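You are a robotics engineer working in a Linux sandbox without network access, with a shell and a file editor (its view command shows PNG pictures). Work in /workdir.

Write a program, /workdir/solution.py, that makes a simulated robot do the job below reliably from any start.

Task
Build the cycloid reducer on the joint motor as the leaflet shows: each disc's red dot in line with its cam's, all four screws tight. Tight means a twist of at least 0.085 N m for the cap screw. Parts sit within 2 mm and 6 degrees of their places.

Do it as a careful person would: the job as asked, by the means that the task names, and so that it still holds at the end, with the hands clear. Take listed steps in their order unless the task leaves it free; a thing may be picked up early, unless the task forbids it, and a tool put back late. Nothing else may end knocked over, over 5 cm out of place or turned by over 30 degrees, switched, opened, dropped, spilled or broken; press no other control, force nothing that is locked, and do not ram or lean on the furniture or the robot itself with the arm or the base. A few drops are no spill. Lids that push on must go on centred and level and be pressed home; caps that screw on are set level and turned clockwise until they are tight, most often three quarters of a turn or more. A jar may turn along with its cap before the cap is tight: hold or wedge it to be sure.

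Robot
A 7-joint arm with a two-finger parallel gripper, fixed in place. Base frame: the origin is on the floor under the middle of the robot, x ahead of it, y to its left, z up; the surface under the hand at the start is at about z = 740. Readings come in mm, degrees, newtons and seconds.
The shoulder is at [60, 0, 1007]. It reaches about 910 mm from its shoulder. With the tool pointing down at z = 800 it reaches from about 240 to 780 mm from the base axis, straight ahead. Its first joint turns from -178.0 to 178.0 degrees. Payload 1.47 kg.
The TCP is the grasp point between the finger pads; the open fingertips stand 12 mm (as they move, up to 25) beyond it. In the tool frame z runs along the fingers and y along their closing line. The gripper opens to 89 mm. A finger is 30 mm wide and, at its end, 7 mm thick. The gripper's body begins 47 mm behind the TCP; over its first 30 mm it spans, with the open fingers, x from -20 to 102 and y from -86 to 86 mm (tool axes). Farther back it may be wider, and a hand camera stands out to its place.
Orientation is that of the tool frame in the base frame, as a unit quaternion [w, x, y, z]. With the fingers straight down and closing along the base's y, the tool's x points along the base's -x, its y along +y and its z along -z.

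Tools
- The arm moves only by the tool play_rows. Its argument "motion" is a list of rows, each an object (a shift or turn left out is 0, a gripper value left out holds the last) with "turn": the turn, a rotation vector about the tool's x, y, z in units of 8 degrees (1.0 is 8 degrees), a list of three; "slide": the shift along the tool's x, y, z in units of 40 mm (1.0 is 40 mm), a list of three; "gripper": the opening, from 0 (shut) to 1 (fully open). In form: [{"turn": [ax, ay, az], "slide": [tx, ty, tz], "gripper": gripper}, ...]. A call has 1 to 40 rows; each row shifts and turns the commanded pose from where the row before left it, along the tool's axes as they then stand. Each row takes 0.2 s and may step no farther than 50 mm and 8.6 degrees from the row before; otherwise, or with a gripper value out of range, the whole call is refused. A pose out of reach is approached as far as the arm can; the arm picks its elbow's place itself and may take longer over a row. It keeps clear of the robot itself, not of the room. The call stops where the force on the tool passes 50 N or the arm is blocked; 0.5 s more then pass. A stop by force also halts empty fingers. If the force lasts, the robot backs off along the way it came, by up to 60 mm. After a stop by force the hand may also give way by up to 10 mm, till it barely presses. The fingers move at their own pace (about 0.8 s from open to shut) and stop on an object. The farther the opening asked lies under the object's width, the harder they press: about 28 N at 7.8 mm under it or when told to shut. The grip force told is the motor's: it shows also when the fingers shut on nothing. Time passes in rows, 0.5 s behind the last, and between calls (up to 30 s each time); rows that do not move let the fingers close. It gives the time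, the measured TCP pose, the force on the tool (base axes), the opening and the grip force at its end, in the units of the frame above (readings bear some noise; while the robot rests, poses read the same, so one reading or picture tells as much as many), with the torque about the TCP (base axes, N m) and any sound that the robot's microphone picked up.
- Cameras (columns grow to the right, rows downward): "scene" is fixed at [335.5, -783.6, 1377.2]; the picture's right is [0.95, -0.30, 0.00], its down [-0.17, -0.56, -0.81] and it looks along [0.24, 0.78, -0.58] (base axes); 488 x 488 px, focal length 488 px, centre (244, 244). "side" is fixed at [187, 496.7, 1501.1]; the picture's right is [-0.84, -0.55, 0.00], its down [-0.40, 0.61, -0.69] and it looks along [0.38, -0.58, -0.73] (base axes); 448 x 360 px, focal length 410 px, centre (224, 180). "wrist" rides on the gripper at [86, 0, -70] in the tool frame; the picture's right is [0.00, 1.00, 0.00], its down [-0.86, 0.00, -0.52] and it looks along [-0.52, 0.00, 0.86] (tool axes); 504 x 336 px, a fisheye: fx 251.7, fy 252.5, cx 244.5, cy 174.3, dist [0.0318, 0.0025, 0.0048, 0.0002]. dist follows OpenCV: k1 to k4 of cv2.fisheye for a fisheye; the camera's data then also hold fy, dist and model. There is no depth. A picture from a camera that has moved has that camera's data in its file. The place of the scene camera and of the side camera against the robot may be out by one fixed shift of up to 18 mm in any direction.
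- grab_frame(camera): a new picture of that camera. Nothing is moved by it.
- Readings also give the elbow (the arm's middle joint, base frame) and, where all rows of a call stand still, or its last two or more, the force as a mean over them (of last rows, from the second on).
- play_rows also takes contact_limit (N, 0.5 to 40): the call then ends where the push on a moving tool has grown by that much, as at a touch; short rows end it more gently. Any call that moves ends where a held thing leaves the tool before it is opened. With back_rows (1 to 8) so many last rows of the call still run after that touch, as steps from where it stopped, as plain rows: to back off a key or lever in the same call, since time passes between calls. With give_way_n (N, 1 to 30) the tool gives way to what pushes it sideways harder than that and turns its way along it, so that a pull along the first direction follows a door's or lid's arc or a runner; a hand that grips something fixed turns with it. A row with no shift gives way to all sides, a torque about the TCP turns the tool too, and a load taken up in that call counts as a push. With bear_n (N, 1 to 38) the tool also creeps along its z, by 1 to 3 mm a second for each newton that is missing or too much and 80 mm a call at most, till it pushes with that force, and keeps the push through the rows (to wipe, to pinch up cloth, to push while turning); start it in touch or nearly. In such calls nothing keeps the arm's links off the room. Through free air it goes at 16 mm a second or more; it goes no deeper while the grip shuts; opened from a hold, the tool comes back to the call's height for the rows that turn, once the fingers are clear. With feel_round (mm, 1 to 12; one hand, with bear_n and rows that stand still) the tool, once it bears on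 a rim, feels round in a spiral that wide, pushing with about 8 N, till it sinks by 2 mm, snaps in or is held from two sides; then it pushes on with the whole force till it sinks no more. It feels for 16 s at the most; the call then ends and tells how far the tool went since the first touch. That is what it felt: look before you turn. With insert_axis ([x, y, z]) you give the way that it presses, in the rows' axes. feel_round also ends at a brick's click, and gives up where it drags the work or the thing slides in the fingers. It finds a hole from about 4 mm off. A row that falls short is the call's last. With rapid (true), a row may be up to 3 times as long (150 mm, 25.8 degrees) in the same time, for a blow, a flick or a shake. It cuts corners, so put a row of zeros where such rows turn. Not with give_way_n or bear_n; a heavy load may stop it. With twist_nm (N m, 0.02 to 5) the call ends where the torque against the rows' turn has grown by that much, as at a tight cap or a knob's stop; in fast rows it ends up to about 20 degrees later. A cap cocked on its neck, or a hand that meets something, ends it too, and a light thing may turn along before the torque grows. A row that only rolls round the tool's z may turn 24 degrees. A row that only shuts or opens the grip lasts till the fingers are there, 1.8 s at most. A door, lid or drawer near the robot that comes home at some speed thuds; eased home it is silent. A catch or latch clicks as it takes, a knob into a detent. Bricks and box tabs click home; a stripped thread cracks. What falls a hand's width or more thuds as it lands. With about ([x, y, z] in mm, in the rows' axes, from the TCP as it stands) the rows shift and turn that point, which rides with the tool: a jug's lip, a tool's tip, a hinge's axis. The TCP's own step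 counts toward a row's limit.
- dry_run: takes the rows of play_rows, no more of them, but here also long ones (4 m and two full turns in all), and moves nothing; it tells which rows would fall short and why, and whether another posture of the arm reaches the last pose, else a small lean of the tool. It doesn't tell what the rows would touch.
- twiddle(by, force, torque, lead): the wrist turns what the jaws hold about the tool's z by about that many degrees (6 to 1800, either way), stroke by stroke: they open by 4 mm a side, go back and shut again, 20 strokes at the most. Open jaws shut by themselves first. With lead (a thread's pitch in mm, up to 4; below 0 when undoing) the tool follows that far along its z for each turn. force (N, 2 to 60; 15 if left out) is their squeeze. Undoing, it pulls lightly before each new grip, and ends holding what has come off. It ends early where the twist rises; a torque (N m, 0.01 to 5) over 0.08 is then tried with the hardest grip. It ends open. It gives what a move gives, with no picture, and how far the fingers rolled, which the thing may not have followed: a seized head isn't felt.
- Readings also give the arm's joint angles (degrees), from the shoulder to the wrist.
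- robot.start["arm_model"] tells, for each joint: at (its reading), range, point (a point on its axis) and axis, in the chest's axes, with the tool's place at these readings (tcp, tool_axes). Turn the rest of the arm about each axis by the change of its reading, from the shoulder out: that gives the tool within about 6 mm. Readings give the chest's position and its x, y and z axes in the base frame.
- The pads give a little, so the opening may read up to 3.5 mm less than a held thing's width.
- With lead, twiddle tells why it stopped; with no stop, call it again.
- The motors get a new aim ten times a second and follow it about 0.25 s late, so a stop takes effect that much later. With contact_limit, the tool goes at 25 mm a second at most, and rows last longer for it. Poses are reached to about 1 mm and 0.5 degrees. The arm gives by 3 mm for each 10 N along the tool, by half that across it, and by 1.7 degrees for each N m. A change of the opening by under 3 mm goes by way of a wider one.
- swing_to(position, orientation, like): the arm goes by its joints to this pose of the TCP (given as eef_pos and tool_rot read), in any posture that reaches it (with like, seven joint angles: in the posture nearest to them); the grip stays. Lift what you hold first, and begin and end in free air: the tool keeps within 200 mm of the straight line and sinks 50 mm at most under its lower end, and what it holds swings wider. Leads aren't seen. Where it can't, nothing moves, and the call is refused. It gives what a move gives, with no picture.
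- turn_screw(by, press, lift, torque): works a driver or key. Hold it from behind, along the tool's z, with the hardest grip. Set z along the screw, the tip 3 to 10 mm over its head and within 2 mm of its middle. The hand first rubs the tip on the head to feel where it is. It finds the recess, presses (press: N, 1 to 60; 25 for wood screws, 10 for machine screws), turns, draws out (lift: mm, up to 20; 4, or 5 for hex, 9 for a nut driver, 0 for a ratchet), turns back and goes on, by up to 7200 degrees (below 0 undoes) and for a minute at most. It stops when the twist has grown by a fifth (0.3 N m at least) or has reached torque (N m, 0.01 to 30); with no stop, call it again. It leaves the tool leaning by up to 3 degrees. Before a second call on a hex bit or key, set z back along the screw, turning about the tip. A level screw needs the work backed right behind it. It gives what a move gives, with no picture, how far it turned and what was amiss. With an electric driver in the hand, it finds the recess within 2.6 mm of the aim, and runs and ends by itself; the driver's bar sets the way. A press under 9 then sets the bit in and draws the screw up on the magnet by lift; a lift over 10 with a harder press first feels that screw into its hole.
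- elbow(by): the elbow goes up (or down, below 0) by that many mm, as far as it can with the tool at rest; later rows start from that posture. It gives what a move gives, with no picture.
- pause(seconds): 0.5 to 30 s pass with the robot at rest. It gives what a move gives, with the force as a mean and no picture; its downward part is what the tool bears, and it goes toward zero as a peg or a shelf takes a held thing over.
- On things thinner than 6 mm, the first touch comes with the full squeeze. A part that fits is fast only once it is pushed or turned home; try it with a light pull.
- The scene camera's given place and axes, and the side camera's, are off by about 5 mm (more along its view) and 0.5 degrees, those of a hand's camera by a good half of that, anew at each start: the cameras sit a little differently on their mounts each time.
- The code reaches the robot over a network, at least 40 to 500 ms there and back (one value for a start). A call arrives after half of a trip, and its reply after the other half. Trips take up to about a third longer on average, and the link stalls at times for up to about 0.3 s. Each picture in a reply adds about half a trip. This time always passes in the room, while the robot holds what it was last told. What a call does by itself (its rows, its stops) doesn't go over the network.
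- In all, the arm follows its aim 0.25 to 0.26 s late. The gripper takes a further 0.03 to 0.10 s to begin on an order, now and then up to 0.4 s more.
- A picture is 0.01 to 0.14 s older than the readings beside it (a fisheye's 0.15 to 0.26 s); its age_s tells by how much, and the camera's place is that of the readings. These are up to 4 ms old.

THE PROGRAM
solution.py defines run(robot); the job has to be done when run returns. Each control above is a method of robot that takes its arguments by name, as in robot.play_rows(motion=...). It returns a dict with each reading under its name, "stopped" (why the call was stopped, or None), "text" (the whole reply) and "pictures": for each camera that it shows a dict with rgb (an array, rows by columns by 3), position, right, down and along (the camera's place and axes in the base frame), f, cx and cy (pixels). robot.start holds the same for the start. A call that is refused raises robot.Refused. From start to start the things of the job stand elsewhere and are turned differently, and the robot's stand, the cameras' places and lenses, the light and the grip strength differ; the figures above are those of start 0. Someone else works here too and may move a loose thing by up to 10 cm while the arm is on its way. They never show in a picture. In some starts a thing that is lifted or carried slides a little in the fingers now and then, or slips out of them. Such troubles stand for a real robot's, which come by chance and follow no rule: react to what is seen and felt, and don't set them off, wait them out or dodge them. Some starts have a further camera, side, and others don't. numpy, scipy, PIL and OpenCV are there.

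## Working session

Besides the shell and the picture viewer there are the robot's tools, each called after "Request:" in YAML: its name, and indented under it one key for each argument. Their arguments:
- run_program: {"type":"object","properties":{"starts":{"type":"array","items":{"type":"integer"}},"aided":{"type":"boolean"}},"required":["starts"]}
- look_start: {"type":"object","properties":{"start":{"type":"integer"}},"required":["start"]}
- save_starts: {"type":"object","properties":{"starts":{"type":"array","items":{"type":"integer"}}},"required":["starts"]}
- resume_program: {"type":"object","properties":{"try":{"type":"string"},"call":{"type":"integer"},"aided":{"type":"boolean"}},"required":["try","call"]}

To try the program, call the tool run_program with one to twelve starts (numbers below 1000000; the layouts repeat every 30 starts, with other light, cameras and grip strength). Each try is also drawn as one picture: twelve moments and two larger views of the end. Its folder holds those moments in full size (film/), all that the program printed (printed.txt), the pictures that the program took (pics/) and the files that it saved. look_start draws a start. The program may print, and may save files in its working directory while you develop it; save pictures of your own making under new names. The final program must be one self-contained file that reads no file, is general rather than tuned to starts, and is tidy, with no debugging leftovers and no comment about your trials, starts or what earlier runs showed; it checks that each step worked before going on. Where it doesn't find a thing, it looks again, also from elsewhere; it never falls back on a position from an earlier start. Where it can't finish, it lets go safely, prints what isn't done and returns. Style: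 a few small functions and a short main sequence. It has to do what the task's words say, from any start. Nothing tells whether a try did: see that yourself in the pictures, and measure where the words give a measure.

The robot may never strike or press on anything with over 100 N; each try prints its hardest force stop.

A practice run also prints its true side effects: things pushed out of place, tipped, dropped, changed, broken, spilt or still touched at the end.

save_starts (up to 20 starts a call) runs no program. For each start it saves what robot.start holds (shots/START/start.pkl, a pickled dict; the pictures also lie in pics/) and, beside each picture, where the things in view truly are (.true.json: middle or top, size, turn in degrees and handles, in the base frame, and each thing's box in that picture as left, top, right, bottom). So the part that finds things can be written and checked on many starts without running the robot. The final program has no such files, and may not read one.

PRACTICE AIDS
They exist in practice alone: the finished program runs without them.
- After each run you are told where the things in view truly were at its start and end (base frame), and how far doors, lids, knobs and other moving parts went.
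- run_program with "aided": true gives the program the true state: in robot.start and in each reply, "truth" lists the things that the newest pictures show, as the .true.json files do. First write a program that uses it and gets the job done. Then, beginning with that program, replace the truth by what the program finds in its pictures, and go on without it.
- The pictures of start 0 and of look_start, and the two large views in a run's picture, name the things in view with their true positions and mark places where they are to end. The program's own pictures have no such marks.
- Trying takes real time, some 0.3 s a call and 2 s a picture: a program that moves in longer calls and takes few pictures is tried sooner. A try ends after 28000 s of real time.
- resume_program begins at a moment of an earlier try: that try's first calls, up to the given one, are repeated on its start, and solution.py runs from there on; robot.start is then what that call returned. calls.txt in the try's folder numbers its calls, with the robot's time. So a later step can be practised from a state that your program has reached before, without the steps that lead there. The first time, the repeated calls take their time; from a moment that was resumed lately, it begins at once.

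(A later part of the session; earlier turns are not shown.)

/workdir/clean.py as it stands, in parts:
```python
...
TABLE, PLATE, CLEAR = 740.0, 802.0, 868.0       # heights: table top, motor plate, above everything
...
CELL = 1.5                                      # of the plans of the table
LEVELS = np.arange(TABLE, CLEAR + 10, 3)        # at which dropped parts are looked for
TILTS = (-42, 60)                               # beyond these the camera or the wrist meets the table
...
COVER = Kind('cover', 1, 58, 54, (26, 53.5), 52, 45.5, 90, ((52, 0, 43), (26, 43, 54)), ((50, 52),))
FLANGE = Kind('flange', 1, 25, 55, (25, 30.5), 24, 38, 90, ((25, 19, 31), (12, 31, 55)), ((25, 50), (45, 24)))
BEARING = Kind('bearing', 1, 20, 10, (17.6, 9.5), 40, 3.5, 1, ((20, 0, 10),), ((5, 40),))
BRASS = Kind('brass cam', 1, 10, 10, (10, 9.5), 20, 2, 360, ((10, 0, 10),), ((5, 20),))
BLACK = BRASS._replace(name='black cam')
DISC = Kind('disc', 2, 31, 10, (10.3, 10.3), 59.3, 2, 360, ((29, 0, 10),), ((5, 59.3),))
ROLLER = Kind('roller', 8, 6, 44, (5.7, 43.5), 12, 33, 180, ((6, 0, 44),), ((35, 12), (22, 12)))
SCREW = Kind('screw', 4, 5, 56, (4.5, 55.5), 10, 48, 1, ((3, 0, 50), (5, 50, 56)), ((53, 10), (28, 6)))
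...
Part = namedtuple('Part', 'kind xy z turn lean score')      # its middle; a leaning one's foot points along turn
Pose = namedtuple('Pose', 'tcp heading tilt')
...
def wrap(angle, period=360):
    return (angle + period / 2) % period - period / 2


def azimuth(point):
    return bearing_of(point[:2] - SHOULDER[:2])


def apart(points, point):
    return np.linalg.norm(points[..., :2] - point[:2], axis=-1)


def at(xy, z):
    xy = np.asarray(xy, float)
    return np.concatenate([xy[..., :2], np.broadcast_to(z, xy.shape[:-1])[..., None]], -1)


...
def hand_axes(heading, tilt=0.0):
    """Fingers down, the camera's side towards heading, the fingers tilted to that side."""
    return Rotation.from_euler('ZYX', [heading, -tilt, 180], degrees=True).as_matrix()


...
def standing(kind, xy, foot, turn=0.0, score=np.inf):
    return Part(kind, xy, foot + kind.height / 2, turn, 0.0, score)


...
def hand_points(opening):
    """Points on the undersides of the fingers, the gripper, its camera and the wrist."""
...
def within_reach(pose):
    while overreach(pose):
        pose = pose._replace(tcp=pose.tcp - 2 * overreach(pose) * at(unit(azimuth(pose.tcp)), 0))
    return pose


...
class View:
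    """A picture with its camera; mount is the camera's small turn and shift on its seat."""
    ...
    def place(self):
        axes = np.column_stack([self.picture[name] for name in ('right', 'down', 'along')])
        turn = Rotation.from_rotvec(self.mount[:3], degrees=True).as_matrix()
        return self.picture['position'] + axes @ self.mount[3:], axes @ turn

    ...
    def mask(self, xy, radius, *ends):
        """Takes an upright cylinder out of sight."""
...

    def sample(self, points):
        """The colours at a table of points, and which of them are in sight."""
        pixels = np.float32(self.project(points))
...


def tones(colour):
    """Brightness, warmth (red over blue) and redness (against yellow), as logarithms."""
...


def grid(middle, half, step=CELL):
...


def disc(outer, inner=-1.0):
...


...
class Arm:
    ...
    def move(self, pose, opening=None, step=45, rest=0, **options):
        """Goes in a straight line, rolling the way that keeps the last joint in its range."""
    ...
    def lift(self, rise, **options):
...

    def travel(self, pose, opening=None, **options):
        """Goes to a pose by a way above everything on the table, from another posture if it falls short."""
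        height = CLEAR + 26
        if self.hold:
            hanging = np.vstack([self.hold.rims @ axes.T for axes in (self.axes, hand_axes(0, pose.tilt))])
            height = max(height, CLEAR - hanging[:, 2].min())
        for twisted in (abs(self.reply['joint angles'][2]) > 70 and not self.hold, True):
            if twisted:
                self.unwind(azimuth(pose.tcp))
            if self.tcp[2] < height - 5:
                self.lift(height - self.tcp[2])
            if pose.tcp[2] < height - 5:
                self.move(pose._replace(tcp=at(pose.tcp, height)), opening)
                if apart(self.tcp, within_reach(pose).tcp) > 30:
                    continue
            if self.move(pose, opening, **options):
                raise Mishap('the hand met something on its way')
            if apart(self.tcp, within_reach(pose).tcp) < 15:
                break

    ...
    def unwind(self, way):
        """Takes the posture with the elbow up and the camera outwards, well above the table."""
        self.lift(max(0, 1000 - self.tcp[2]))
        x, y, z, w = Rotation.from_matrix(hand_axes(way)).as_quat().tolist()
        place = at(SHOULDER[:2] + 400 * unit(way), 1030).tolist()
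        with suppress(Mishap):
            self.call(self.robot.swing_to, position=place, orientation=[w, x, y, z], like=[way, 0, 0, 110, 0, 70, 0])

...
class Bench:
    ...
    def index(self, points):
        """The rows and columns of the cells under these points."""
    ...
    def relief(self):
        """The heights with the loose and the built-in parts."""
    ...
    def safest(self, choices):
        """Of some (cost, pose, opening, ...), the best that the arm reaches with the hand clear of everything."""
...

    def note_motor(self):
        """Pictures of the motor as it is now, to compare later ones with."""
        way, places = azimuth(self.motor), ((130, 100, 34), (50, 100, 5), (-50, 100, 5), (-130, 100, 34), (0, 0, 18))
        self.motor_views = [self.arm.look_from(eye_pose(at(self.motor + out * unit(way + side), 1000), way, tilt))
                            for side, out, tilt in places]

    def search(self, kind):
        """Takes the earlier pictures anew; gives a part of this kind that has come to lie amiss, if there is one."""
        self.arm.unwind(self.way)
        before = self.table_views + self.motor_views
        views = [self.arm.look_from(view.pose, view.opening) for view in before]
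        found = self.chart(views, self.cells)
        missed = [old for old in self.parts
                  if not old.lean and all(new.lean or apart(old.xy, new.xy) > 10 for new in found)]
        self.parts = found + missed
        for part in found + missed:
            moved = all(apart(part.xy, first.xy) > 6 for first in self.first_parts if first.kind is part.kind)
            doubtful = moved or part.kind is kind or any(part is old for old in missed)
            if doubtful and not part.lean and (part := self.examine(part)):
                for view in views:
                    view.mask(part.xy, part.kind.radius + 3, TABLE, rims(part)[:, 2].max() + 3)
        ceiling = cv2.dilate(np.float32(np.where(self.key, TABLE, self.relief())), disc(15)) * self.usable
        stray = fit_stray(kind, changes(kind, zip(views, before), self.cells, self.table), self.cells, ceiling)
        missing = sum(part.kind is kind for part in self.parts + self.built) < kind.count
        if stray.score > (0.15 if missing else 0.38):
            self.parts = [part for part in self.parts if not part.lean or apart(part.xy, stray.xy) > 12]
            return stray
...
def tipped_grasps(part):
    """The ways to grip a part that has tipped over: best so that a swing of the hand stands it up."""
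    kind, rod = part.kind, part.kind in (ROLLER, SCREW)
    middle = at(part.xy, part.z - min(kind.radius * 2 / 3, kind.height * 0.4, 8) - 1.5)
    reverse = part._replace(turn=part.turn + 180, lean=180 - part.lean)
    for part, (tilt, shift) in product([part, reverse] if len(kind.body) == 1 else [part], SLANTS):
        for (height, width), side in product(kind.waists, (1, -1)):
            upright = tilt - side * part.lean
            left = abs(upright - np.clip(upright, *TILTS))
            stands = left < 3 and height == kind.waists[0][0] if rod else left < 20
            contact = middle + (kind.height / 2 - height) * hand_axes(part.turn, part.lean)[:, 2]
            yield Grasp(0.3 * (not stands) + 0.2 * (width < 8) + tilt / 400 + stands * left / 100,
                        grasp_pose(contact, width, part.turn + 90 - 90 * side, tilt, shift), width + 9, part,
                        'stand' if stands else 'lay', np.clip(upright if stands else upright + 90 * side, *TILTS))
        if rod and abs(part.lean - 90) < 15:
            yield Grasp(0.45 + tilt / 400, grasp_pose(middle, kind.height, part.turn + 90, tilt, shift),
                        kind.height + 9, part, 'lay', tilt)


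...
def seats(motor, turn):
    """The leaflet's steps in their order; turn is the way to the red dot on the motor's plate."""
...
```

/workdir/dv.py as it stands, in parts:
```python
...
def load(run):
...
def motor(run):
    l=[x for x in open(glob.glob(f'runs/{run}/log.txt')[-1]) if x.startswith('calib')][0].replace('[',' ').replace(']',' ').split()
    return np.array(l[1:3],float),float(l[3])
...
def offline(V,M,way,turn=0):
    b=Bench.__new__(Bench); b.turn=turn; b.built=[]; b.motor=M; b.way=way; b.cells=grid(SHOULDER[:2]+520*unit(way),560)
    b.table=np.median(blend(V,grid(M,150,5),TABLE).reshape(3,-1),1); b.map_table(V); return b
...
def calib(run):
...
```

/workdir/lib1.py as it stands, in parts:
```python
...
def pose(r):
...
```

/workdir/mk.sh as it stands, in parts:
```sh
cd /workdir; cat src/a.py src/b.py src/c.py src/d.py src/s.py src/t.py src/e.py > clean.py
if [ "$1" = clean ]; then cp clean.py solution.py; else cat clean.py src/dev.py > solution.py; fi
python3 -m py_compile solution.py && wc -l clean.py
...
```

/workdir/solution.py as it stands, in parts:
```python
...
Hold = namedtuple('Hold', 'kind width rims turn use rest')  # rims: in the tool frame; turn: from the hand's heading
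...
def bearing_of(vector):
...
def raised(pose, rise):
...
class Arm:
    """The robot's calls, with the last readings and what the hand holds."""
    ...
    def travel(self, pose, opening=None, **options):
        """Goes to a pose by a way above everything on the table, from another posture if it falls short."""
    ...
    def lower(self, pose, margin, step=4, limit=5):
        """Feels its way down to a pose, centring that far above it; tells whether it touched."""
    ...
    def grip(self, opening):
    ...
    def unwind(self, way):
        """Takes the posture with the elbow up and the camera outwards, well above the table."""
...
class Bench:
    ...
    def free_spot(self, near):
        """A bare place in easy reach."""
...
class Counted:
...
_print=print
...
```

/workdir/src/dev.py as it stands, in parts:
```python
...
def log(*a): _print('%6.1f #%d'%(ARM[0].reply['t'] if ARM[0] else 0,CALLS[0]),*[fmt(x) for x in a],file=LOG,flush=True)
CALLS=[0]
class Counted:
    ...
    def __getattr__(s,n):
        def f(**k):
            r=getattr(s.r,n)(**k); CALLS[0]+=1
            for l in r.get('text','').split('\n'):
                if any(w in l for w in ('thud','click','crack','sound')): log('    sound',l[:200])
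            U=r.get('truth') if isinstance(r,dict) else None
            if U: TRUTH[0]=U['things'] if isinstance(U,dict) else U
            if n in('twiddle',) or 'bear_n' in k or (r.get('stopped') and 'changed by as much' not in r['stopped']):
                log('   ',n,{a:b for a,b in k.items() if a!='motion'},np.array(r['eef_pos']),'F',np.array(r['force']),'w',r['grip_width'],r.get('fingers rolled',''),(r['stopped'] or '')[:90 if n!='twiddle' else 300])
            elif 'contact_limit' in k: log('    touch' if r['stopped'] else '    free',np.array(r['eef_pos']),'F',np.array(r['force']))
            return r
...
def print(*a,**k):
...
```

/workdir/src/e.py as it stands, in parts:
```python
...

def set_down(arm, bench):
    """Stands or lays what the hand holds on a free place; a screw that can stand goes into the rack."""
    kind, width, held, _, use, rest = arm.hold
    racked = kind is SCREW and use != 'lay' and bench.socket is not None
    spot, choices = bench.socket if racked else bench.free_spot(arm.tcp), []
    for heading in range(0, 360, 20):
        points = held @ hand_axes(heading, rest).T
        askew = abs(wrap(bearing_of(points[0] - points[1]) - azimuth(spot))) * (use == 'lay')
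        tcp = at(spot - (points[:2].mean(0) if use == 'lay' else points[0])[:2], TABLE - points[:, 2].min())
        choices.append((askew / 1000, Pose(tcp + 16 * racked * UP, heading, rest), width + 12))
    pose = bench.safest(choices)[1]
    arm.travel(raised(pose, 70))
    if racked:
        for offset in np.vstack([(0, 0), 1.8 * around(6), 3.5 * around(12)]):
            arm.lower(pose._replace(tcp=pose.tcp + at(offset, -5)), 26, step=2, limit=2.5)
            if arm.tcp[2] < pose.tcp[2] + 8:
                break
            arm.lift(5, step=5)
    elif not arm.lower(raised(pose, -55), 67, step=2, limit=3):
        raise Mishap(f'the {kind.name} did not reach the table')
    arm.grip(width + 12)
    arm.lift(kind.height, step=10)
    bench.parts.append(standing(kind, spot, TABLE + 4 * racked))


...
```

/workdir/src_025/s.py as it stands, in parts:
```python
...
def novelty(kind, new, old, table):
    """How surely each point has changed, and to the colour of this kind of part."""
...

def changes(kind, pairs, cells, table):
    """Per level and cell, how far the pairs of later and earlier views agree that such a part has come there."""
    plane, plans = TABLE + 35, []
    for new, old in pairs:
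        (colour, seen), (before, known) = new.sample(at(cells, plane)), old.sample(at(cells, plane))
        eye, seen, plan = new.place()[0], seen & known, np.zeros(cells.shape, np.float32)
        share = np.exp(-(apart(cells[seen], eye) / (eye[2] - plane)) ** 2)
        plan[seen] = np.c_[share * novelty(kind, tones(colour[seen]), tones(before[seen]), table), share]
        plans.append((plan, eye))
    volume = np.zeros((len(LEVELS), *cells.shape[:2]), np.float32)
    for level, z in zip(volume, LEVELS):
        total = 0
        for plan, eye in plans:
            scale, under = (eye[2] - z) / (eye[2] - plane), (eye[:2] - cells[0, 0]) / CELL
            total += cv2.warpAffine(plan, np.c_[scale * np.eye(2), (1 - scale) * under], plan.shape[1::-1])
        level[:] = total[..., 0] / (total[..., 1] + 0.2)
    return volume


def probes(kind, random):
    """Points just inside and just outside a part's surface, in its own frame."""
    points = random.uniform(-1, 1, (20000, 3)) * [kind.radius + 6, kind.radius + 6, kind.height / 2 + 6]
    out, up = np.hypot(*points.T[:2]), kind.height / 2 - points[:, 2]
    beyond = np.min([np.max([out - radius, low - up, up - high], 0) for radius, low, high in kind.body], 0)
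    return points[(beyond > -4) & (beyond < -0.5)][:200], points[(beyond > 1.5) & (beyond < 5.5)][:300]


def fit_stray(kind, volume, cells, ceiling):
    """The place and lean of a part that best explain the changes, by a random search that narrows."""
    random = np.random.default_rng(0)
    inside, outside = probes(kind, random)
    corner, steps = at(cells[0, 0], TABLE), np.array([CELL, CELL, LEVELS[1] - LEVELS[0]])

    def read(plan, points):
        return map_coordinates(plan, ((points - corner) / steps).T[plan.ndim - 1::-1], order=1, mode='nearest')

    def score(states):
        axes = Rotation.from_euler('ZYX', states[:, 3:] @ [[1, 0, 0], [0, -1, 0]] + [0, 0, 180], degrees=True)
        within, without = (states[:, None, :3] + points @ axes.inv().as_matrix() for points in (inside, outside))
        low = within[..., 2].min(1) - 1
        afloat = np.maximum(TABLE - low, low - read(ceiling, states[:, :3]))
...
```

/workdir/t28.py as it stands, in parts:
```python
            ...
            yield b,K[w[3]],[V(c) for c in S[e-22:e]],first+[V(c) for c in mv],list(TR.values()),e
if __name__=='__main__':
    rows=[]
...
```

```bash
cd /workdir && cp -r src src_026 && python3 - <<'P'
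s=open('src/s.py').read()
i=s.index('def changes(')
new='''def changes(kind, pairs, cells, table):
    """For each pair of a later and an earlier view: its eye, and per cell the novelty and the weight it has."""
    for new, old in pairs:
        (colour, seen), (before, known) = new.sample(at(cells, MIDWAY)), old.sample(at(cells, MIDWAY))
        eye, seen, plan = new.place()[0], seen & known, np.zeros(cells.shape, np.float32)
        share = np.exp(-(apart(cells[seen], eye) / (eye[2] - MIDWAY)) ** 2)
        plan[seen] = np.c_[share * novelty(kind, tones(colour[seen]), tones(before[seen]), table), share]
        yield eye, plan


def agreement(plans, cells):
    """Per level and cell, how far the views agree on a change there."""
    volume = np.zeros((len(LEVELS), *cells.shape[:2]), np.float32)
    for level, z in zip(volume, LEVELS):
        total = 0
        for eye, plan in plans:
            scale, under = (eye[2] - z) / (eye[2] - MIDWAY), (eye[:2] - cells[0, 0]) / CELL
            total += cv2.warpAffine(plan, np.c_[scale * np.eye(2), (1 - scale) * under], plan.shape[1::-1])
        level[:] = total[..., 0] / (total[..., 1] + 0.2)
    return volume


def probes(kind, random):
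    """Points just inside and just outside a part's surface, in its own frame."""
    points = random.uniform(-1, 1, (20000, 3)) * [kind.radius + 6, kind.radius + 6, kind.height / 2 + 6]
    out, up = np.hypot(*points.T[:2]), kind.height / 2 - points[:, 2]
    beyond = np.min([np.max([out - radius, low - up, up - high], 0) for radius, low, high in kind.body], 0)
    return points[(beyond > -4) & (beyond < -0.5)][:200], points[(beyond > 1.5) & (beyond < 5.5)][:300]


def part_axes(states):
    return Rotation.from_euler('ZYX', states[:, 3:] @ [[1, 0, 0], [0, -1, 0]] + [0, 0, 180], degrees=True).as_matrix()


def best_state(score, places, count, random):
    """The (x, y, z, turn, lean) that scores best, by a random search from these places that narrows."""
    states = np.c_[places, random.uniform(0, 1, (len(places), 2)) * [360, 180]]
    for spread in np.geomspace(8, 0.3, 16):
        scores = np.concatenate([score(batch) for batch in np.array_split(states, 16)])
        best = states[np.argsort(scores)[-int(5 + count * spread / 60):]]
        states = np.vstack([best, random.choice(best, count) + random.normal(0, spread, (count, 5)) * [1, 1, 1, 3, 3]])
    return best[-1]


def fit_outline(kind, plans, cells, middle, random):
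    """The state of a part near middle whose outline in each view best covers the change."""
    rays = []
    for eye, plan in plans:
        under = eye + (middle - eye) * (eye[2] - MIDWAY) / (eye[2] - middle[2])
        near = (apart(cells, under) < np.hypot(kind.radius, kind.height / 2) + 12) & (plan[..., 1] > 0.15)
        rays.append(np.c_[np.tile(eye, (near.sum(), 1)), at(cells[near], MIDWAY) - eye, plan[near] @ [1, -0.45]])
    eyes, ways, gains = np.split(np.float32(random.permutation(np.vstack(rays))[:4000]), [3, 6], 1)

    def score(states):
        axes, covered = np.float32(part_axes(states)), 0
        (x, y, z), (dx, dy, dz) = (np.moveaxis(v @ axes, -1, 0) for v in (eyes - np.float32(states[:, None, :3]), ways))
        for radius, *ends in kind.body:
            one, other = ((kind.height / 2 - end - z) / dz for end in ends)
            t = np.clip(-(x * dx + y * dy) / (dx ** 2 + dy ** 2), np.minimum(one, other), np.maximum(one, other))
            covered = np.maximum(covered, (radius + 0.5 - np.hypot(x + t * dx, y + t * dy)).clip(0, 1))
        return covered @ gains[:, 0]

    return best_state(score, random.normal(middle, 4, (1200, 3)), 300, random)


def fit_stray(kind, plans, cells, ceiling):
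    """The part whose place and lean best explain the changes."""
    random, volume = np.random.default_rng(0), agreement(plans, cells)
    inside, outside = probes(kind, random)
    corner, steps = at(cells[0, 0], TABLE), np.array([CELL, CELL, LEVELS[1] - LEVELS[0]])

    def read(plan, points):
        return map_coordinates(plan, ((points - corner) / steps).T[plan.ndim - 1::-1], order=1, mode='nearest')

    def score(states):
        within, without = (states[:, None, :3] + points @ part_axes(states).swapaxes(1, 2) for points in (inside, outside))
        low = within[..., 2].min(1) - 1
        afloat = np.maximum(TABLE - low, low - read(ceiling, states[:, :3]))
        return read(volume, within).mean(0) - read(volume, without).mean(0) - afloat.clip(0) / 50

    low_enough = LEVELS[:, None, None] < ceiling + kind.radius + 20
    likely = np.argwhere(low_enough & (volume >= volume.max(where=low_enough, initial=0) / 4))
    weight = volume[tuple(likely.T)].astype(float) ** 4 + 1e-12
    state = best_state(score, corner + random.choice(likely, 8000, p=weight / weight.sum())[:, ::-1] * steps, 1500, random)
    fitted = fit_outline(kind, plans, cells, state[:3], random)
    return state, fitted, score(state[None])[0]
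'''
open('/tmp/s_new.py','w').write(s[:i]+new)
P
cat > t34.py <<'P'
from dv import *
import sys
MIDWAY=TABLE+35
exec(open('/tmp/s_new.py').read())
K={k.name.replace(' ','_'):k for k in (COVER,FLANGE,BEARING,BRASS,BLACK,DISC,ROLLER,SCREW)}
def strays(run,nm):
    S,m=load(run); M,T,way=calib(run)
    V=lambda c:View(c,m,c['width'])
    first=[V(c) for c in S[:19]]
    b=offline(first,M,way,T)
    for v in first: v.mask(M,66,PLATE,CLEAR-8)
    st=seats(M,T); n=0
    for l in open(f'runs/{run}/log.txt'):
        w=l.split()
        if w[2:3]==['FIT']: n+=1
        if w[2:3]==['stray']: last=l
        if w[2:3]==['search'] and w[4]=='True':
            e=int(w[-1])
            while S[e-1]['tag']!='search': e-=1
            mv=[c for c in S[:e] if c['tag']=='note_motor'][-nm:]
            b.built=[standing(s.kind,s.xy,s.foot) for s in st[:n]]
            yield b,K[w[3]],[V(c) for c in S[e-19-nm:e]],first+[V(c) for c in mv],last
def norm(k,s):
    x,y,z,turn,lean=s; lean=wrap(lean,180*len(k.body)); return '%.1f %.1f %.1f turn %.1f lean %.1f'%(x,y,z,wrap(turn+180*(lean<0)),abs(lean))
if __name__=='__main__':
  for run in sys.argv[1:]:
    for b,k,new,old,l in strays(run,3 if run<'025' else 5):
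        xy=np.array(l[l.index('[')+1:l.index(']')].split(),float)
        cells=grid(xy,150); t=time.time()
        P=list(changes(k,zip(new,old),cells,b.table))
        ceil=cv2.dilate(np.float32(np.where(b.key,TABLE,b.relief())),disc(15))[b.index(cells)].T
        s,f,sc=fit_stray(k,P,cells,ceil)
        print(run,l[l.index('('):].strip(),'\n      ',norm(k,s),'%.2f ->'%sc,norm(k,f),'%.1fs'%(time.time()-t),flush=True)
P
(timeout 550 python3 t34.py 026_start219 > o1.txt 2>&1 &) ; timeout 550 python3 t34.py 026_start233 024_start200 026_start216 025_start216 024_start206 026_start231 > o2.txt 2>&1; sleep 5; cat o1.txt o2.txt
```

```text
Traceback (most recent call last):
  File "/workdir/t34.py", line 31, in <module>
    ceil=cv2.dilate(np.float32(np.where(b.key,TABLE,b.relief())),disc(15))[b.index(cells)].T
                                                    ~~~~~~~~^^
  File "<string>", line 720, in relief
AttributeError: 'Bench' object has no attribute 'felt'
Traceback (most recent call last):
  File "/workdir/t34.py", line 31, in <module>
    ceil=cv2.dilate(np.float32(np.where(b.key,TABLE,b.relief())),disc(15))[b.index(cells)].T
                                                    ~~~~~~~~^^
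  File "<string>", line 720, in relief
AttributeError: 'Bench' object has no attribute 'felt'
```

```bash
cd /workdir && sed -i 's/b.turn=turn; b.built=\[\]/b.turn=turn; b.felt=TABLE; b.built=[]/' dv.py && (timeout 550 python3 t34.py 026_start219 > o1.txt 2>&1 &) ; timeout 550 python3 t34.py 026_start233 024_start200 026_start216 025_start216 024_start206 026_start231 > o2.txt 2>&1; sleep 5; cat o1.txt o2.txt
```

```text
026_start219 (roller [233.7 565.3] 747.9 -10.3 89) 0.53 
       233.5 565.4 747.9 turn -10.2 lean 89.1 0.55 -> 232.3 565.9 746.5 turn 167.1 lean 83.9 5.2s
026_start219 (flange [621.8 358.4] 764.5 -33.9 123.0) 0.33 
       621.5 358.5 764.9 turn -35.4 lean 124.3 0.33 -> 624.0 357.7 761.4 turn -37.3 lean 122.9 5.6s
026_start219 (flange [534.6 373.0] 765.8 128.1 127.7) 0.35 
       535.1 372.6 765.6 turn 126.9 lean 127.0 0.35 -> 536.8 376.5 762.4 turn 122.3 lean 120.5 6.1s
026_start219 (flange [523.4 355.7] 763.4 -96.6 4.7) 0.32 
       519.7 355.1 764.4 turn 159.0 lean 122.4 0.30 -> 517.6 355.6 762.3 turn 159.8 lean 120.7 6.5s
026_start219 (flange [523.5 356.6] 760.6 -97.5 3.4) 0.32 
       520.0 355.5 764.5 turn 157.4 lean 122.6 0.31 -> 517.7 355.3 762.1 turn 160.0 lean 119.1 6.2s
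026_start219 (flange [516.3 366.6] 765.2 -74.7 1.7) 0.35 
       517.5 375.6 754.2 turn 142.3 lean 13.6 0.29 -> 513.3 366.2 760.9 turn -162.0 lean 119.7 5.9s
026_start219 (flange [524.2 353.4] 769.6 -86.7 17.7) 0.32 
       525.6 361.8 754.5 turn 154.5 lean 14.6 0.31 -> 523.0 348.7 761.6 turn -137.2 lean 120.3 5.9s
026_start219 (flange [522.1 356.2] 771.6 -93.3 15.8) 0.32 
       523.2 363.7 756.3 turn 157.6 lean 19.8 0.30 -> 520.4 352.9 761.7 turn -146.2 lean 121.3 5.0s
026_start219 (flange [524.0 353.1] 769.0 141.6 3.7) 0.34 
       522.8 364.2 756.3 turn 159.4 lean 19.7 0.30 -> 520.1 353.3 761.0 turn -144.9 lean 121.9 5.4s
026_start219 (flange [522.1 357.2] 771.1 -93.3 17.6) 0.32 
       523.2 364.2 756.4 turn 158.6 lean 20.0 0.30 -> 520.4 353.0 761.5 turn -143.8 lean 122.7 6.1s
026_start219 (flange [520.2 359.8] 767.0 114.9 4.6) 0.35 
       519.7 364.4 757.6 turn 129.3 lean 23.6 0.31 -> 516.0 360.3 761.7 turn -152.4 lean 121.9 5.8s
026_start219 (flange [521.7 360.0] 767.1 115.0 4.8) 0.35 
       521.2 364.6 757.6 turn 127.7 lean 23.6 0.31 -> 518.1 361.1 761.2 turn -156.1 lean 121.4 5.4s
026_start219 (flange [524.8 357.6] 761.0 140.4 18.3) 0.33 
       528.3 369.5 763.1 turn 37.6 lean 118.0 0.31 -> 523.0 353.9 761.2 turn -130.4 lean 122.1 4.8s
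026_start219 (flange [525.3 357.7] 765.4 -177.0 6.0) 0.34 
       528.7 368.8 763.5 turn 43.0 lean 119.2 0.31 -> 526.3 354.3 758.7 turn -24.0 lean 12.2 6.3s
numpy/_core/fromnumeric.py:3860: RuntimeWarning: Mean of empty slice.
  return _methods._mean(a, axis=axis, dtype=dtype,
numpy/_core/_methods.py:136: RuntimeWarning: invalid value encountered in divide
  ret = um.true_divide(
026_start219 (flange [774.9 426.2] 765.9 28.1 128.0) 0.41 
       774.8 425.9 765.9 turn 28.5 lean 128.0 0.41 -> 776.6 427.0 761.9 turn 30.1 lean 119.1 6.6s
026_start219 (flange [774.9 426.1] 767.2 27.2 127.7) 0.42 
       775.8 426.9 765.2 turn 27.2 lean 125.5 0.41 -> 777.0 427.8 761.9 turn 26.9 lean 118.1 6.5s
026_start219 (flange [199.6 565.4] 764.2 82.5 121.8) 0.36 
       199.2 565.6 764.4 turn 83.6 lean 122.4 0.36 -> 199.3 567.3 761.2 turn 80.1 lean 119.4 6.1s
026_start219 (flange [187.2 577.9] 764.1 18.4 121.2) 0.33 
       188.7 577.0 761.3 turn 13.3 lean 122.6 0.34 -> 189.1 579.8 762.2 turn 17.7 lean 121.9 6.6s
026_start219 (flange [198.9 590.7] 764.8 29.6 90.4) 0.37 
       199.4 588.4 764.8 turn 26.1 lean 90.3 0.35 -> 199.5 586.8 764.0 turn 21.1 lean 88.8 6.3s
026_start233 (bearing [279.9 587.5] 760.3 159.9 88.9) 0.40 
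       280.0 587.0 761.4 turn 163.4 lean 89.7 0.41 -> 279.4 587.3 759.4 turn -15.8 lean 88.8 5.0s
numpy/_core/fromnumeric.py:3860: RuntimeWarning: Mean of empty slice.
  return _methods._mean(a, axis=axis, dtype=dtype,
numpy/_core/_methods.py:136: RuntimeWarning: invalid value encountered in divide
  ret = um.true_divide(
026_start233 (bearing [384.6 244.3] 760.3 -138.3 88.8) 0.47 
       384.6 244.2 760.4 turn -139.0 lean 89.1 0.47 -> 384.0 244.7 760.4 turn 39.6 lean 89.0 5.0s
024_start200 (black_cam [545.3 299.8] 750.2 -172.1 86.6) 0.55 
       545.6 299.4 750.0 turn 8.7 lean 86.8 0.54 -> 543.9 303.5 745.6 turn 6.0 lean 88.5 4.2s
026_start216 (screw [409.2 355.6] 748.4 -87.0 79.6) 0.35 
       409.2 355.6 748.7 turn -87.3 lean 79.6 0.35 -> 408.9 355.2 745.6 turn -87.6 lean 75.6 6.0s
026_start216 (screw [410.1 355.7] 748.2 -88.0 79.5) 0.35 
       410.3 355.5 748.2 turn -88.0 lean 79.6 0.35 -> 410.0 355.2 745.9 turn -88.5 lean 75.4 6.0s
025_start216 (screw [151.6 479.4] 759.4 -63.0 89) 0.22 
       151.4 480.0 759.3 turn -62.8 lean 92.2 0.22 -> 122.6 528.2 780.1 turn -126.9 lean 10.0 5.7s
024_start206 (roller [400.5 280.0] 747.7 -133.9 89) 0.54 
       399.4 279.1 748.4 turn -134.2 lean 89.3 0.52 -> 400.6 280.2 747.1 turn -134.9 lean 87.8 5.2s
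024_start206 (screw [448.0 396.7] 847.5 -73.4 89) 0.56 
       448.2 396.0 847.5 turn -73.2 lean 89.7 0.53 -> 447.9 396.7 846.7 turn -73.4 lean 88.8 6.8s
024_start206 (screw [538.9 385.2] 744.5 -0.3 89) 0.58 
       538.7 385.3 744.5 turn -0.5 lean 87.5 0.60 -> 538.5 385.5 743.5 turn 0.0 lean 85.6 6.3s
024_start206 (screw [525.4 339.8] 744.6 -147.8 89) 0.56 
       525.1 339.6 744.6 turn -148.1 lean 87.9 0.58 -> 525.8 339.7 742.2 turn -148.7 lean 87.3 7.8s
024_start206 (screw [565.7 337.5] 744.6 80.3 89) 0.61 
       566.1 337.4 744.4 turn 81.1 lean 87.6 0.58 -> 565.6 336.9 744.2 turn 81.6 lean 86.8 11.0s
024_start206 (screw [509.9 64.5] 744.6 -61.9 89) 0.56 
       509.9 64.9 745.2 turn -62.6 lean 89.3 0.53 -> 510.3 64.2 743.7 turn -61.6 lean 87.5 7.7s
024_start206 (screw [487.8 79.2] 744.7 -85.4 89) 0.59 
       488.1 79.4 745.0 turn -85.0 lean 89.0 0.57 -> 488.1 79.7 744.2 turn -84.8 lean 87.0 8.2s
024_start206 (screw [424.5 151.8] 744.5 -85.5 89) 0.61 
       424.4 152.3 745.0 turn -85.7 lean 88.9 0.59 -> 424.7 151.4 743.5 turn -85.0 lean 86.9 8.8s
024_start206 (screw [424.3 149.7] 744.5 -89.9 89) 0.60 
       424.5 149.9 744.8 turn -89.2 lean 88.7 0.61 -> 424.5 149.6 744.1 turn -88.9 lean 87.0 9.9s
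026_start231 (roller [351.2 484.7] 747.6 134.6 89) 0.56 
       352.5 483.5 747.8 turn -46.0 lean 88.1 0.56 -> 352.7 483.6 746.7 turn 133.2 lean 90.0 5.7s
026_start231 (roller [445.1 229.4] 747.7 -151.5 89) 0.51 
       445.2 229.5 747.5 turn -151.1 lean 86.1 0.50 -> 446.5 230.3 747.1 turn -152.4 lean 87.8 6.0s
026_start231 (roller [230.3 610.9] 747.9 62.4 89) 0.57 
       230.3 611.3 747.4 turn 63.8 lean 86.4 0.57 -> 229.9 610.5 747.6 turn 62.2 lean 88.6 5.5s
026_start231 (roller [537.8 636.2] 750.1 -60.8 89) 0.54 
       537.9 636.2 750.1 turn -60.8 lean 88.3 0.54 -> 538.1 637.8 748.4 turn 112.6 lean 79.3 5.5s
026_start231 (roller [456.8 240.6] 748.0 -11.2 89) 0.48 
       455.0 241.2 747.6 turn -9.9 lean 86.3 0.53 -> 456.0 241.1 746.8 turn 168.4 lean 89.5 5.5s
026_start231 (roller [82.7 594.8] 762.4 135.2 25.3) 0.44 
       89.3 609.8 748.0 turn 42.7 lean 84.7 0.53 -> 88.0 608.8 747.5 turn -142.9 lean 79.1 5.5s
026_start231 (roller [89.4 610.1] 748.3 41.4 89) 0.52 
       89.2 610.0 747.8 turn 41.6 lean 85.4 0.52 -> 89.5 610.3 746.9 turn 40.7 lean 89.8 5.6s
026_start231 (roller [52.4 581.4] 748.4 53.5 89) 0.50 
       52.4 581.2 748.4 turn -129.7 lean 84.2 0.50 -> 51.3 580.3 746.9 turn -128.7 lean 87.3 5.6s
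```

```bash
cd /workdir && python3 - <<'P'
def sub(f,a,b):
    s=open(f).read(); assert s.count(a)==1,(f,a,s.count(a)); open(f,'w').write(s.replace(a,b))
s=open('/tmp/s_new.py').read()
i=s.index('    def score(states):\n        within')
s=s[:i]+'''    def score(states):
        axes = part_axes(states).swapaxes(1, 2)
        within, without = (states[:, None, :3] + points @ axes for points in (inside, outside))
        low = within[..., 2].min(1) - 1
        afloat = np.maximum(TABLE - low, low - read(ceiling, states[:, :3]))
        return read(volume, within).mean(0) - read(volume, without).mean(0) - afloat.clip(0) / 50

    low_enough = LEVELS[:, None, None] < ceiling + kind.radius + 20
    likely = np.argwhere(low_enough & (volume >= volume.max(where=low_enough, initial=0) / 4))
    weight = volume[tuple(likely.T)].astype(float) ** 4 + 1e-12
    seeds = random.choice(likely, 8000, p=weight / weight.sum())
    state = best_state(score, corner + seeds[:, ::-1] * steps, 1500, random)
    x, y, z, turn, lean = fit_outline(kind, plans, cells, state[:3], random) if kind is FLANGE else state
    lean = wrap(lean, 180 * len(kind.body))
    turn, lean = wrap(turn + 180 * (lean < 0)), abs(lean)
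    level_rod = kind in (ROLLER, SCREW) and abs(lean - 89) < 8
    return Part(kind, np.array([x, y]), z, turn, 89 if level_rod else lean, score(state[None])[0])


'''
s=s.replace("kind.height / 2) + 12)","kind.height / 2) + 20)").replace("random.normal(middle, 4, (1200, 3)), 300,","random.normal(middle, 6, (4000, 3)), 600,")
s=s.replace("np.array_split(states, 16)","np.array_split(states, len(states) // 200)")
open('src/s.py','w').write(s)
sub('src/a.py',"LEVELS = np.arange","MIDWAY = TABLE + 35                             # at which later pictures are laid over earlier ones\nLEVELS = np.arange")
sub('src/t.py',"fit_stray(kind, changes(kind, zip(views, before), self.cells, self.table), self.cells, ceiling)","fit_stray(kind, list(changes(kind, zip(views, before), self.cells, self.table)), self.cells, ceiling)")
e='src/e.py'; c='src/c.py'
sub(e,"else left < 20\n","else left < 25\n")
sub(e,"0.2 * (width < 8) + tilt / 400 + stands * left / 100,","0.2 * (width < kind.waists[0][1]) + tilt / 400 + stands * left / 250,")
sub(c,"            if apart(self.tcp, within_reach(pose).tcp) < 15:\n","            if np.linalg.norm(self.tcp - within_reach(pose).tcp) < 10:\n")
sub(c,"""        self.lift(max(0, 1000 - self.tcp[2]))
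        x, y""","""        self.lift(max(0, 1000 - self.tcp[2]))
        if abs(self.tilt) > 30 or self.tcp[2] < 990:
            self.move(Pose(at(self.tcp, max(1000, self.tcp[2])), self.heading, 0))
        x, y""")
sub('src/dev.py',"            r=getattr(s.r,n)(**k); CALLS[0]+=1\n","            try: r=getattr(s.r,n)(**k); CALLS[0]+=1\n            except s.Refused as x: log('REFUSED',n,str(x)[:200]); raise\n")
P
sh mk.sh; awk 'length>120{print NR": "length": "$0}' clean.py
sed -i "s#exec(open('/tmp/s_new.py').read())##; s/s,f,sc=fit_stray(k,P,cells,ceil)/p=fit_stray(k,P,cells,ceil)/; s/norm(k,s),'%.2f ->'%sc,norm(k,f)/p.xy,np.array(p[2:])/" t34.py
(timeout 550 python3 t34.py 026_start219 > o1.txt 2>&1 &) ; timeout 550 python3 t34.py 026_start233 024_start200 026_start216 025_start216 024_start206 026_start231 > o2.txt 2>&1; sleep 45; cat o1.txt o2.txt | grep -v "Warn\|return\|ret =" | paste - - | cut -c1-170
```

```text
1166 clean.py
026_start219 (roller [233.7 565.3] 747.9 -10.3 89) 0.53 	       [233.52 565.36] [747.93 -10.18  89.     0.55] 2.8s
026_start219 (flange [621.8 358.4] 764.5 -33.9 123.0) 0.33 	       [623.1  357.83] [761.67 -34.11 124.2    0.33] 8.1s
026_start219 (flange [534.6 373.0] 765.8 128.1 127.7) 0.35 	       [536.29 376.23] [762.47 117.49 118.35   0.35] 6.5s
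026_start219 (flange [523.4 355.7] 763.4 -96.6 4.7) 0.32 	       [517.52 355.05] [762.15 162.2  124.31   0.3 ] 9.5s
026_start219 (flange [523.5 356.6] 760.6 -97.5 3.4) 0.32 	       [517.64 355.23] [762.51 158.92 120.9    0.31] 7.1s
026_start219 (flange [516.3 366.6] 765.2 -74.7 1.7) 0.35 	       [512.94 366.61] [ 761.43 -162.71  123.64    0.29] 8.6s
026_start219 (flange [524.2 353.4] 769.6 -86.7 17.7) 0.32 	       [523.01 348.83] [ 761.96 -137.98  122.31    0.31] 10.6s
026_start219 (flange [522.1 356.2] 771.6 -93.3 15.8) 0.32 	       [519.58 353.24] [ 761.86 -146.69  121.95    0.3 ] 10.4s
026_start219 (flange [524.0 353.1] 769.0 141.6 3.7) 0.34 	       [519.96 352.99] [ 761.82 -143.32  121.76    0.3 ] 11.2s
026_start219 (flange [522.1 357.2] 771.1 -93.3 17.6) 0.32 	       [520.92 352.97] [ 760.81 -141.58  122.32    0.3 ] 9.7s
026_start219 (flange [520.2 359.8] 767.0 114.9 4.6) 0.35 	       [516.8  360.41] [ 761.36 -151.16  120.56    0.31] 9.8s
026_start219 (flange [521.7 360.0] 767.1 115.0 4.8) 0.35 	       [518.   361.16] [ 760.31 -155.59  120.89    0.31] 10.8s
026_start219 (flange [524.8 357.6] 761.0 140.4 18.3) 0.33 	       [522.33 353.5 ] [ 761.9  -130.75  120.96    0.31] 8.9s
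026_start219 (flange [525.3 357.7] 765.4 -177.0 6.0) 0.34 	       [523.91 352.29] [ 760.57 -129.17  120.29    0.31] 9.2s
026_start219 (flange [774.9 426.2] 765.9 28.1 128.0) 0.41 	       [776.69 427.21] [762.11  27.46 120.84   0.41] 8.1s
026_start219 (flange [774.9 426.1] 767.2 27.2 127.7) 0.42 	       [777.43 427.57] [761.68  28.21 119.67   0.41] 8.5s
026_start219 (flange [199.6 565.4] 764.2 82.5 121.8) 0.36 	       [199.34 566.88] [762.67  83.84 120.53   0.36] 9.6s
026_start219 (flange [187.2 577.9] 764.1 18.4 121.2) 0.33 	       [189.04 579.68] [762.25  18.88 121.18   0.34] 9.5s
026_start219 (flange [198.9 590.7] 764.8 29.6 90.4) 0.37 	       [199.02 586.48] [764.17  21.06  86.2    0.35] 10.8s
026_start233 (bearing [279.9 587.5] 760.3 159.9 88.9) 0.40 	       [280.04 586.97] [761.36 163.45  89.71   0.41] 3.9s
026_start233 (bearing [384.6 244.3] 760.3 -138.3 88.8) 0.47 	       [384.63 244.21] [ 760.36 -138.98   89.09    0.47] 3.3s
024_start200 (black_cam [545.3 299.8] 750.2 -172.1 86.6) 0.55 	       [545.62 299.38] [750.02   8.73  86.8    0.54] 2.9s
026_start216 (screw [409.2 355.6] 748.4 -87.0 79.6) 0.35 	       [409.17 355.58] [748.65 -87.25  79.6    0.35] 3.1s
026_start216 (screw [410.1 355.7] 748.2 -88.0 79.5) 0.35 	       [410.3 355.5] [748.15 -87.97  79.6    0.35] 4.7s
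025_start216 (screw [151.6 479.4] 759.4 -63.0 89) 0.22 	       [151.37 479.98] [759.29 -62.77  89.     0.22] 4.4s
024_start206 (roller [400.5 280.0] 747.7 -133.9 89) 0.54 	       [399.41 279.13] [ 748.45 -134.2    89.      0.52] 3.8s
024_start206 (screw [448.0 396.7] 847.5 -73.4 89) 0.56 	       [448.18 395.98] [847.46 -73.17  89.     0.53] 4.2s
024_start206 (screw [538.9 385.2] 744.5 -0.3 89) 0.58 	       [538.65 385.35] [744.53  -0.48  89.     0.6 ] 4.3s
024_start206 (screw [525.4 339.8] 744.6 -147.8 89) 0.56 	       [525.14 339.62] [ 744.57 -148.1    89.      0.58] 3.0s
024_start206 (screw [565.7 337.5] 744.6 80.3 89) 0.61 	       [566.14 337.44] [744.43  81.14  89.     0.58] 4.9s
024_start206 (screw [509.9 64.5] 744.6 -61.9 89) 0.56 	       [509.9   64.95] [745.19 -62.64  89.     0.53] 3.9s
024_start206 (screw [487.8 79.2] 744.7 -85.4 89) 0.59 	       [488.07  79.39] [744.97 -85.04  89.     0.57] 4.6s
024_start206 (screw [424.5 151.8] 744.5 -85.5 89) 0.61 	       [424.43 152.29] [744.99 -85.71  89.     0.59] 3.4s
024_start206 (screw [424.3 149.7] 744.5 -89.9 89) 0.60 	       [424.47 149.93] [744.84 -89.25  89.     0.61] 3.1s
026_start231 (roller [351.2 484.7] 747.6 134.6 89) 0.56 	       [352.5 483.5] [747.85 -46.02  89.     0.56] 2.8s
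026_start231 (roller [445.1 229.4] 747.7 -151.5 89) 0.51 	       [445.2  229.46] [ 747.5  -151.14   89.      0.5 ] 3.2s
026_start231 (roller [230.3 610.9] 747.9 62.4 89) 0.57 	       [230.26 611.27] [747.44  63.77  89.     0.57] 3.2s
026_start231 (roller [537.8 636.2] 750.1 -60.8 89) 0.54 	       [537.92 636.19] [750.08 -60.81  89.     0.54] 2.9s
026_start231 (roller [456.8 240.6] 748.0 -11.2 89) 0.48 	       [455.04 241.22] [747.64  -9.89  89.     0.53] 2.7s
026_start231 (roller [82.7 594.8] 762.4 135.2 25.3) 0.44 	       [ 89.28 609.81] [747.99  42.69  89.     0.53] 3.1s
026_start231 (roller [89.4 610.1] 748.3 41.4 89) 0.52 	       [ 89.19 610.05] [747.77  41.61  89.     0.52] 2.7s
026_start231 (roller [52.4 581.4] 748.4 53.5 89) 0.50 	       [ 52.35 581.19] [ 748.43 -129.67   89.      0.5 ] 2.8s
```

```bash
cd /workdir && cat > t35.py <<'P'
from t34 import *
b,k,new,old,l=next(strays('026_start219',5)); b.parts=[p for p in b.parts if p.kind in (COVER,BEARING,SCREW)]
for xy in ((623,358),(536,376),(199,567),(777,427),(250,270)):
    for rel in range(-180,180,45):
        xy=np.array(xy,float); p=Part(FLANGE,xy,761.7,azimuth(xy)+rel,121,1)
        g=b.safest(list(tipped_grasps(p)))
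        pts=g.pose.tcp+hand_points(g.opening)@hand_axes(g.pose.heading,g.pose.tilt).T
        print(xy,rel,'->',g.use,'t',g.pose.tilt,'rel %.0f'%wrap(g.pose.heading-azimuth(xy)),'open',g.opening,'rest %.0f'%g.rest,'low %.1f'%(pts[:,2].min()-740))
P
python3 t35.py
```

```text
[623. 358.] -180 -> lay t 0 rel 0 open 59 rest 31 low 15.1
[623. 358.] -135 -> lay t 0 rel 45 open 59 rest 31 low 15.1
[623. 358.] -90 -> lay t 0 rel -90 open 59 rest -31 low 15.1
[623. 358.] -45 -> stand t 60 rel -45 open 59 rest -42 low 14.3
[623. 358.] 0 -> lay t 0 rel 0 open 59 rest -31 low 15.1
[623. 358.] 45 -> lay t 0 rel 45 open 59 rest -31 low 15.1
[623. 358.] 90 -> lay t 0 rel 90 open 59 rest -31 low 15.1
[623. 358.] 135 -> lay t 0 rel -45 open 59 rest 31 low 15.1
[536. 376.] -180 -> lay t 0 rel 0 open 59 rest 31 low 15.1
[536. 376.] -135 -> lay t 0 rel 45 open 59 rest 31 low 15.1
[536. 376.] -90 -> stand t 60 rel -90 open 59 rest -42 low 14.3
[536. 376.] -45 -> lay t 0 rel -45 open 59 rest -31 low 15.1
[536. 376.] 0 -> lay t 0 rel 0 open 59 rest -31 low 15.1
[536. 376.] 45 -> lay t 0 rel 45 open 59 rest -31 low 15.1
[536. 376.] 90 -> lay t 0 rel 90 open 59 rest -31 low 15.1
[536. 376.] 135 -> lay t 0 rel -45 open 59 rest 31 low 15.1
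[199. 567.] -180 -> lay t 0 rel 0 open 59 rest 31 low 15.1
[199. 567.] -135 -> lay t 0 rel 45 open 59 rest 31 low 15.1
[199. 567.] -90 -> stand t 60 rel -90 open 59 rest -42 low 14.3
[199. 567.] -45 -> stand t 60 rel -45 open 59 rest -42 low 14.3
[199. 567.] 0 -> stand t 60 rel 0 open 59 rest -42 low 14.3
[199. 567.] 45 -> stand t 60 rel 45 open 59 rest -42 low 14.3
[199. 567.] 90 -> stand t 60 rel 90 open 59 rest -42 low 14.3
[199. 567.] 135 -> lay t 0 rel -45 open 59 rest 31 low 15.1
[777. 427.] -180 -> lay t 48 rel 0 open 59 rest 60 low 14.5Traceback (most recent call last):
  File "/workdir/t35.py", line 6, in <module>
    g=b.safest(list(tipped_grasps(p)))
  File "<string>", line 778, in safest
dv.Mishap: a part is out of reach
```

```bash
cd /workdir && python3 - <<'P'
def sub(f,a,b):
    s=open(f).read(); assert s.count(a)==1,(f,a,s.count(a)); open(f,'w').write(s.replace(a,b))
e='src/e.py'
sub(e,'''def set_down(arm, bench):
''','''def best_lie(bench, kind, spot):
    """The way that the foot of a part lying at a spot should point, for the hand to stand it up."""
    lean = 120 if kind is FLANGE else 89
    lying = [Part(kind, spot, TABLE + kind.radius, turn, lean, 0) for turn in range(0, 360, 20)]
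    return bench.safest([grasp for part in lying for grasp in tipped_grasps(part)]).part.turn


def set_down(arm, bench):
''')
sub(e,'''    for heading in range(0, 360, 20):
        points = held @ hand_axes(heading, rest).T
        askew = abs(wrap(bearing_of(points[0] - points[1]) - azimuth(spot))) * (use == 'lay')
''','''    aim = use == 'lay' and best_lie(bench, kind, spot)
    for heading in range(0, 360, 20):
        points = held @ hand_axes(heading, rest).T
        askew = abs(wrap(bearing_of(points[0] - points[1]) - aim, 180 * len(kind.body))) * (use == 'lay')
''')
P
sh mk.sh; cat > t36.py <<'P'
from t34 import *
b,k,new,old,l=next(strays('026_start219',5)); b.parts=[p for p in b.parts if p.kind in (COVER,BEARING,SCREW)]
for near in ((623,358),(536,376),(199,567),(250,270)):
    spot=b.free_spot(np.array(near,float))
    for k in (FLANGE,ROLLER,SCREW,COVER,DISC,BRASS,BEARING):
        t=time.time(); a=best_lie(b,k,spot); g=b.safest(list(tipped_grasps(Part(k,spot,TABLE+k.radius,a,120 if k is FLANGE else 89,0))))
        print(spot,k.name,'%.0f'%wrap(a-azimuth(spot)),g.use,g.pose.tilt,'%.1fs'%(time.time()-t))
P
python3 t36.py
cat >> solution.py <<'P'

def run(robot):
    arm=Arm(Counted(robot)); arm.squeeze=0
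    arm.hold=Hold(SCREW,arm.width,np.array([[-27.6,0,1.9],[10,0,44.]]),0,'lay',49.5)
    _print(arm.tcp,arm.reply['joint angles'],arm.width)
    pose=Pose(np.array([460.7,302.5,767.2]),260,49.5)
    arm.travel(raised(pose,70)); _print(arm.tcp,arm.reply['joint angles'],arm.width)
    _print(arm.lower(raised(pose,-55),67,step=2,limit=3),arm.tcp,arm.reply['joint angles'],arm.width)
    arm.grip(16); arm.lift(56,step=10); arm.unwind(50); _print(arm.tcp,arm.reply['joint angles'])
P
```

```text
1174 clean.py
[529.76 388.74] flange -80 stand 60 0.9s
[529.76 388.74] roller -40 stand 48 1.9s
[529.76 388.74] screw -80 stand 48 1.1s
[529.76 388.74] cover 0 stand 48 0.6s
[529.76 388.74] disc 0 stand 48 0.9s
[529.76 388.74] brass cam -40 stand 48 0.9s
[529.76 388.74] bearing -20 stand 48 1.1s
[529.76 388.74] flange -80 stand 60 0.9s
[529.76 388.74] roller -40 stand 48 1.7s
[529.76 388.74] screw -80 stand 48 1.1s
[529.76 388.74] cover 0 stand 48 0.6s
[529.76 388.74] disc 0 stand 48 1.0s
[529.76 388.74] brass cam -40 stand 48 0.9s
[529.76 388.74] bearing -20 stand 48 0.8s
[202.76 583.74] flange 4 stand 60 0.8s
[202.76 583.74] roller 4 stand 48 1.6s
[202.76 583.74] screw 4 stand 48 1.1s
[202.76 583.74] cover 4 stand 48 0.7s
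[202.76 583.74] disc 4 stand 48 1.1s
[202.76 583.74] brass cam 4 stand 48 1.3s
[202.76 583.74] bearing 4 stand 48 1.2s
[202.76 583.74] flange 4 stand 60 0.9s
[202.76 583.74] roller 4 stand 48 2.0s
[202.76 583.74] screw 4 stand 48 1.2s
[202.76 583.74] cover 4 stand 48 0.7s
[202.76 583.74] disc 4 stand 48 1.0s
[202.76 583.74] brass cam 4 stand 48 1.2s
[202.76 583.74] bearing 4 stand 48 1.0s
```

Request:
resume_program:
  try: "026_start216"
  call: 1048

```text
start 216: the program ran to its end; ended at 1724 s after 21 calls; force stops 0; side effects: none; picture: runs/027_start216/film.png
truly, at the start (base frame, mm): brass cam middle [264.0, 279.0, 745.0], turned -38.0 degrees; cycloid disc middle [-15.0, 605.0, 745.0], turned 6.0 degrees; black cam middle [528.0, 293.0, 745.0], turned -59.0 degrees; cycloid disc middle [211.0, 571.0, 745.0], turned -138.0 degrees; steel roller middle [259.0, 510.0, 762.0], turned 155.0 degrees; steel roller middle [244.0, 344.0, 762.0], turned 76.0 degrees; steel roller middle [455.0, 325.0, 762.0], turned 159.0 degrees; steel roller middle [303.0, 484.0, 762.0], turned -63.0 degrees; steel roller middle [314.0, 719.0, 762.0], turned -67.0 degrees; steel roller middle [278.0, 317.0, 762.0], turned -152.0 degrees; steel roller middle [267.0, 650.0, 762.0], turned 29.0 degrees; steel roller middle [370.0, 461.0, 762.0], turned 175.0 degrees; output flange middle [340.0, 234.0, 767.0], turned 4.0 degrees; ball bearing middle [412.0, 295.0, 745.0], turned -145.0 degrees; reducer cover middle [492.0, 409.0, 767.0], turned -58.0 degrees; cap screw middle [503.0, 125.0, 772.0], turned -45.0 degrees
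truly, at the end (base frame, mm): brass cam middle [338.0, 379.0, 807.0], turned -45.0 degrees; cycloid disc middle [336.0, 381.0, 818.0], turned 135.0 degrees; black cam middle [336.0, 382.0, 818.0], turned -45.0 degrees; cycloid disc middle [338.0, 380.0, 807.0], turned -46.0 degrees; steel roller middle [312.0, 355.0, 814.0], turned -141.0 degrees; steel roller middle [312.0, 404.0, 814.0], turned 60.0 degrees; steel roller middle [337.0, 345.0, 814.0], turned 120.0 degrees; steel roller middle [362.0, 355.0, 814.0], turned -78.0 degrees; steel roller middle [302.0, 380.0, 814.0], turned -36.0 degrees; steel roller middle [337.0, 415.0, 814.0], turned 149.0 degrees; steel roller middle [362.0, 405.0, 814.0], turned 94.0 degrees; steel roller middle [372.0, 380.0, 814.0], turned -155.0 degrees; output flange middle [337.0, 380.0, 831.0], turned 43.0 degrees; ball bearing middle [337.0, 380.0, 840.0], turned -111.0 degrees; reducer cover middle [337.0, 381.0, 829.0], turned -45.0 degrees; cap screw middle [503.0, 125.0, 772.0], turned -45.0 degrees
[441.6 279.8 801.9] [60.9, 82.6, -34.7, 35.2, 176.5, -95.1, -51.3] 4.3
[447.7 286.8 946.9] [50.2, 53.9, -15.7, 47.1, 174.7, -94.6, -50.5] 4.3
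False [443.1 284.  839.8] [51.8, 70.0, -14.7, 41.1, 170.0, -94.3, -40.8] 4.3
[ 317.5  306.5 1030.1] [47.6, -15.3, 2.2, 122.4, 0.4, 72.7, -0.2]
```

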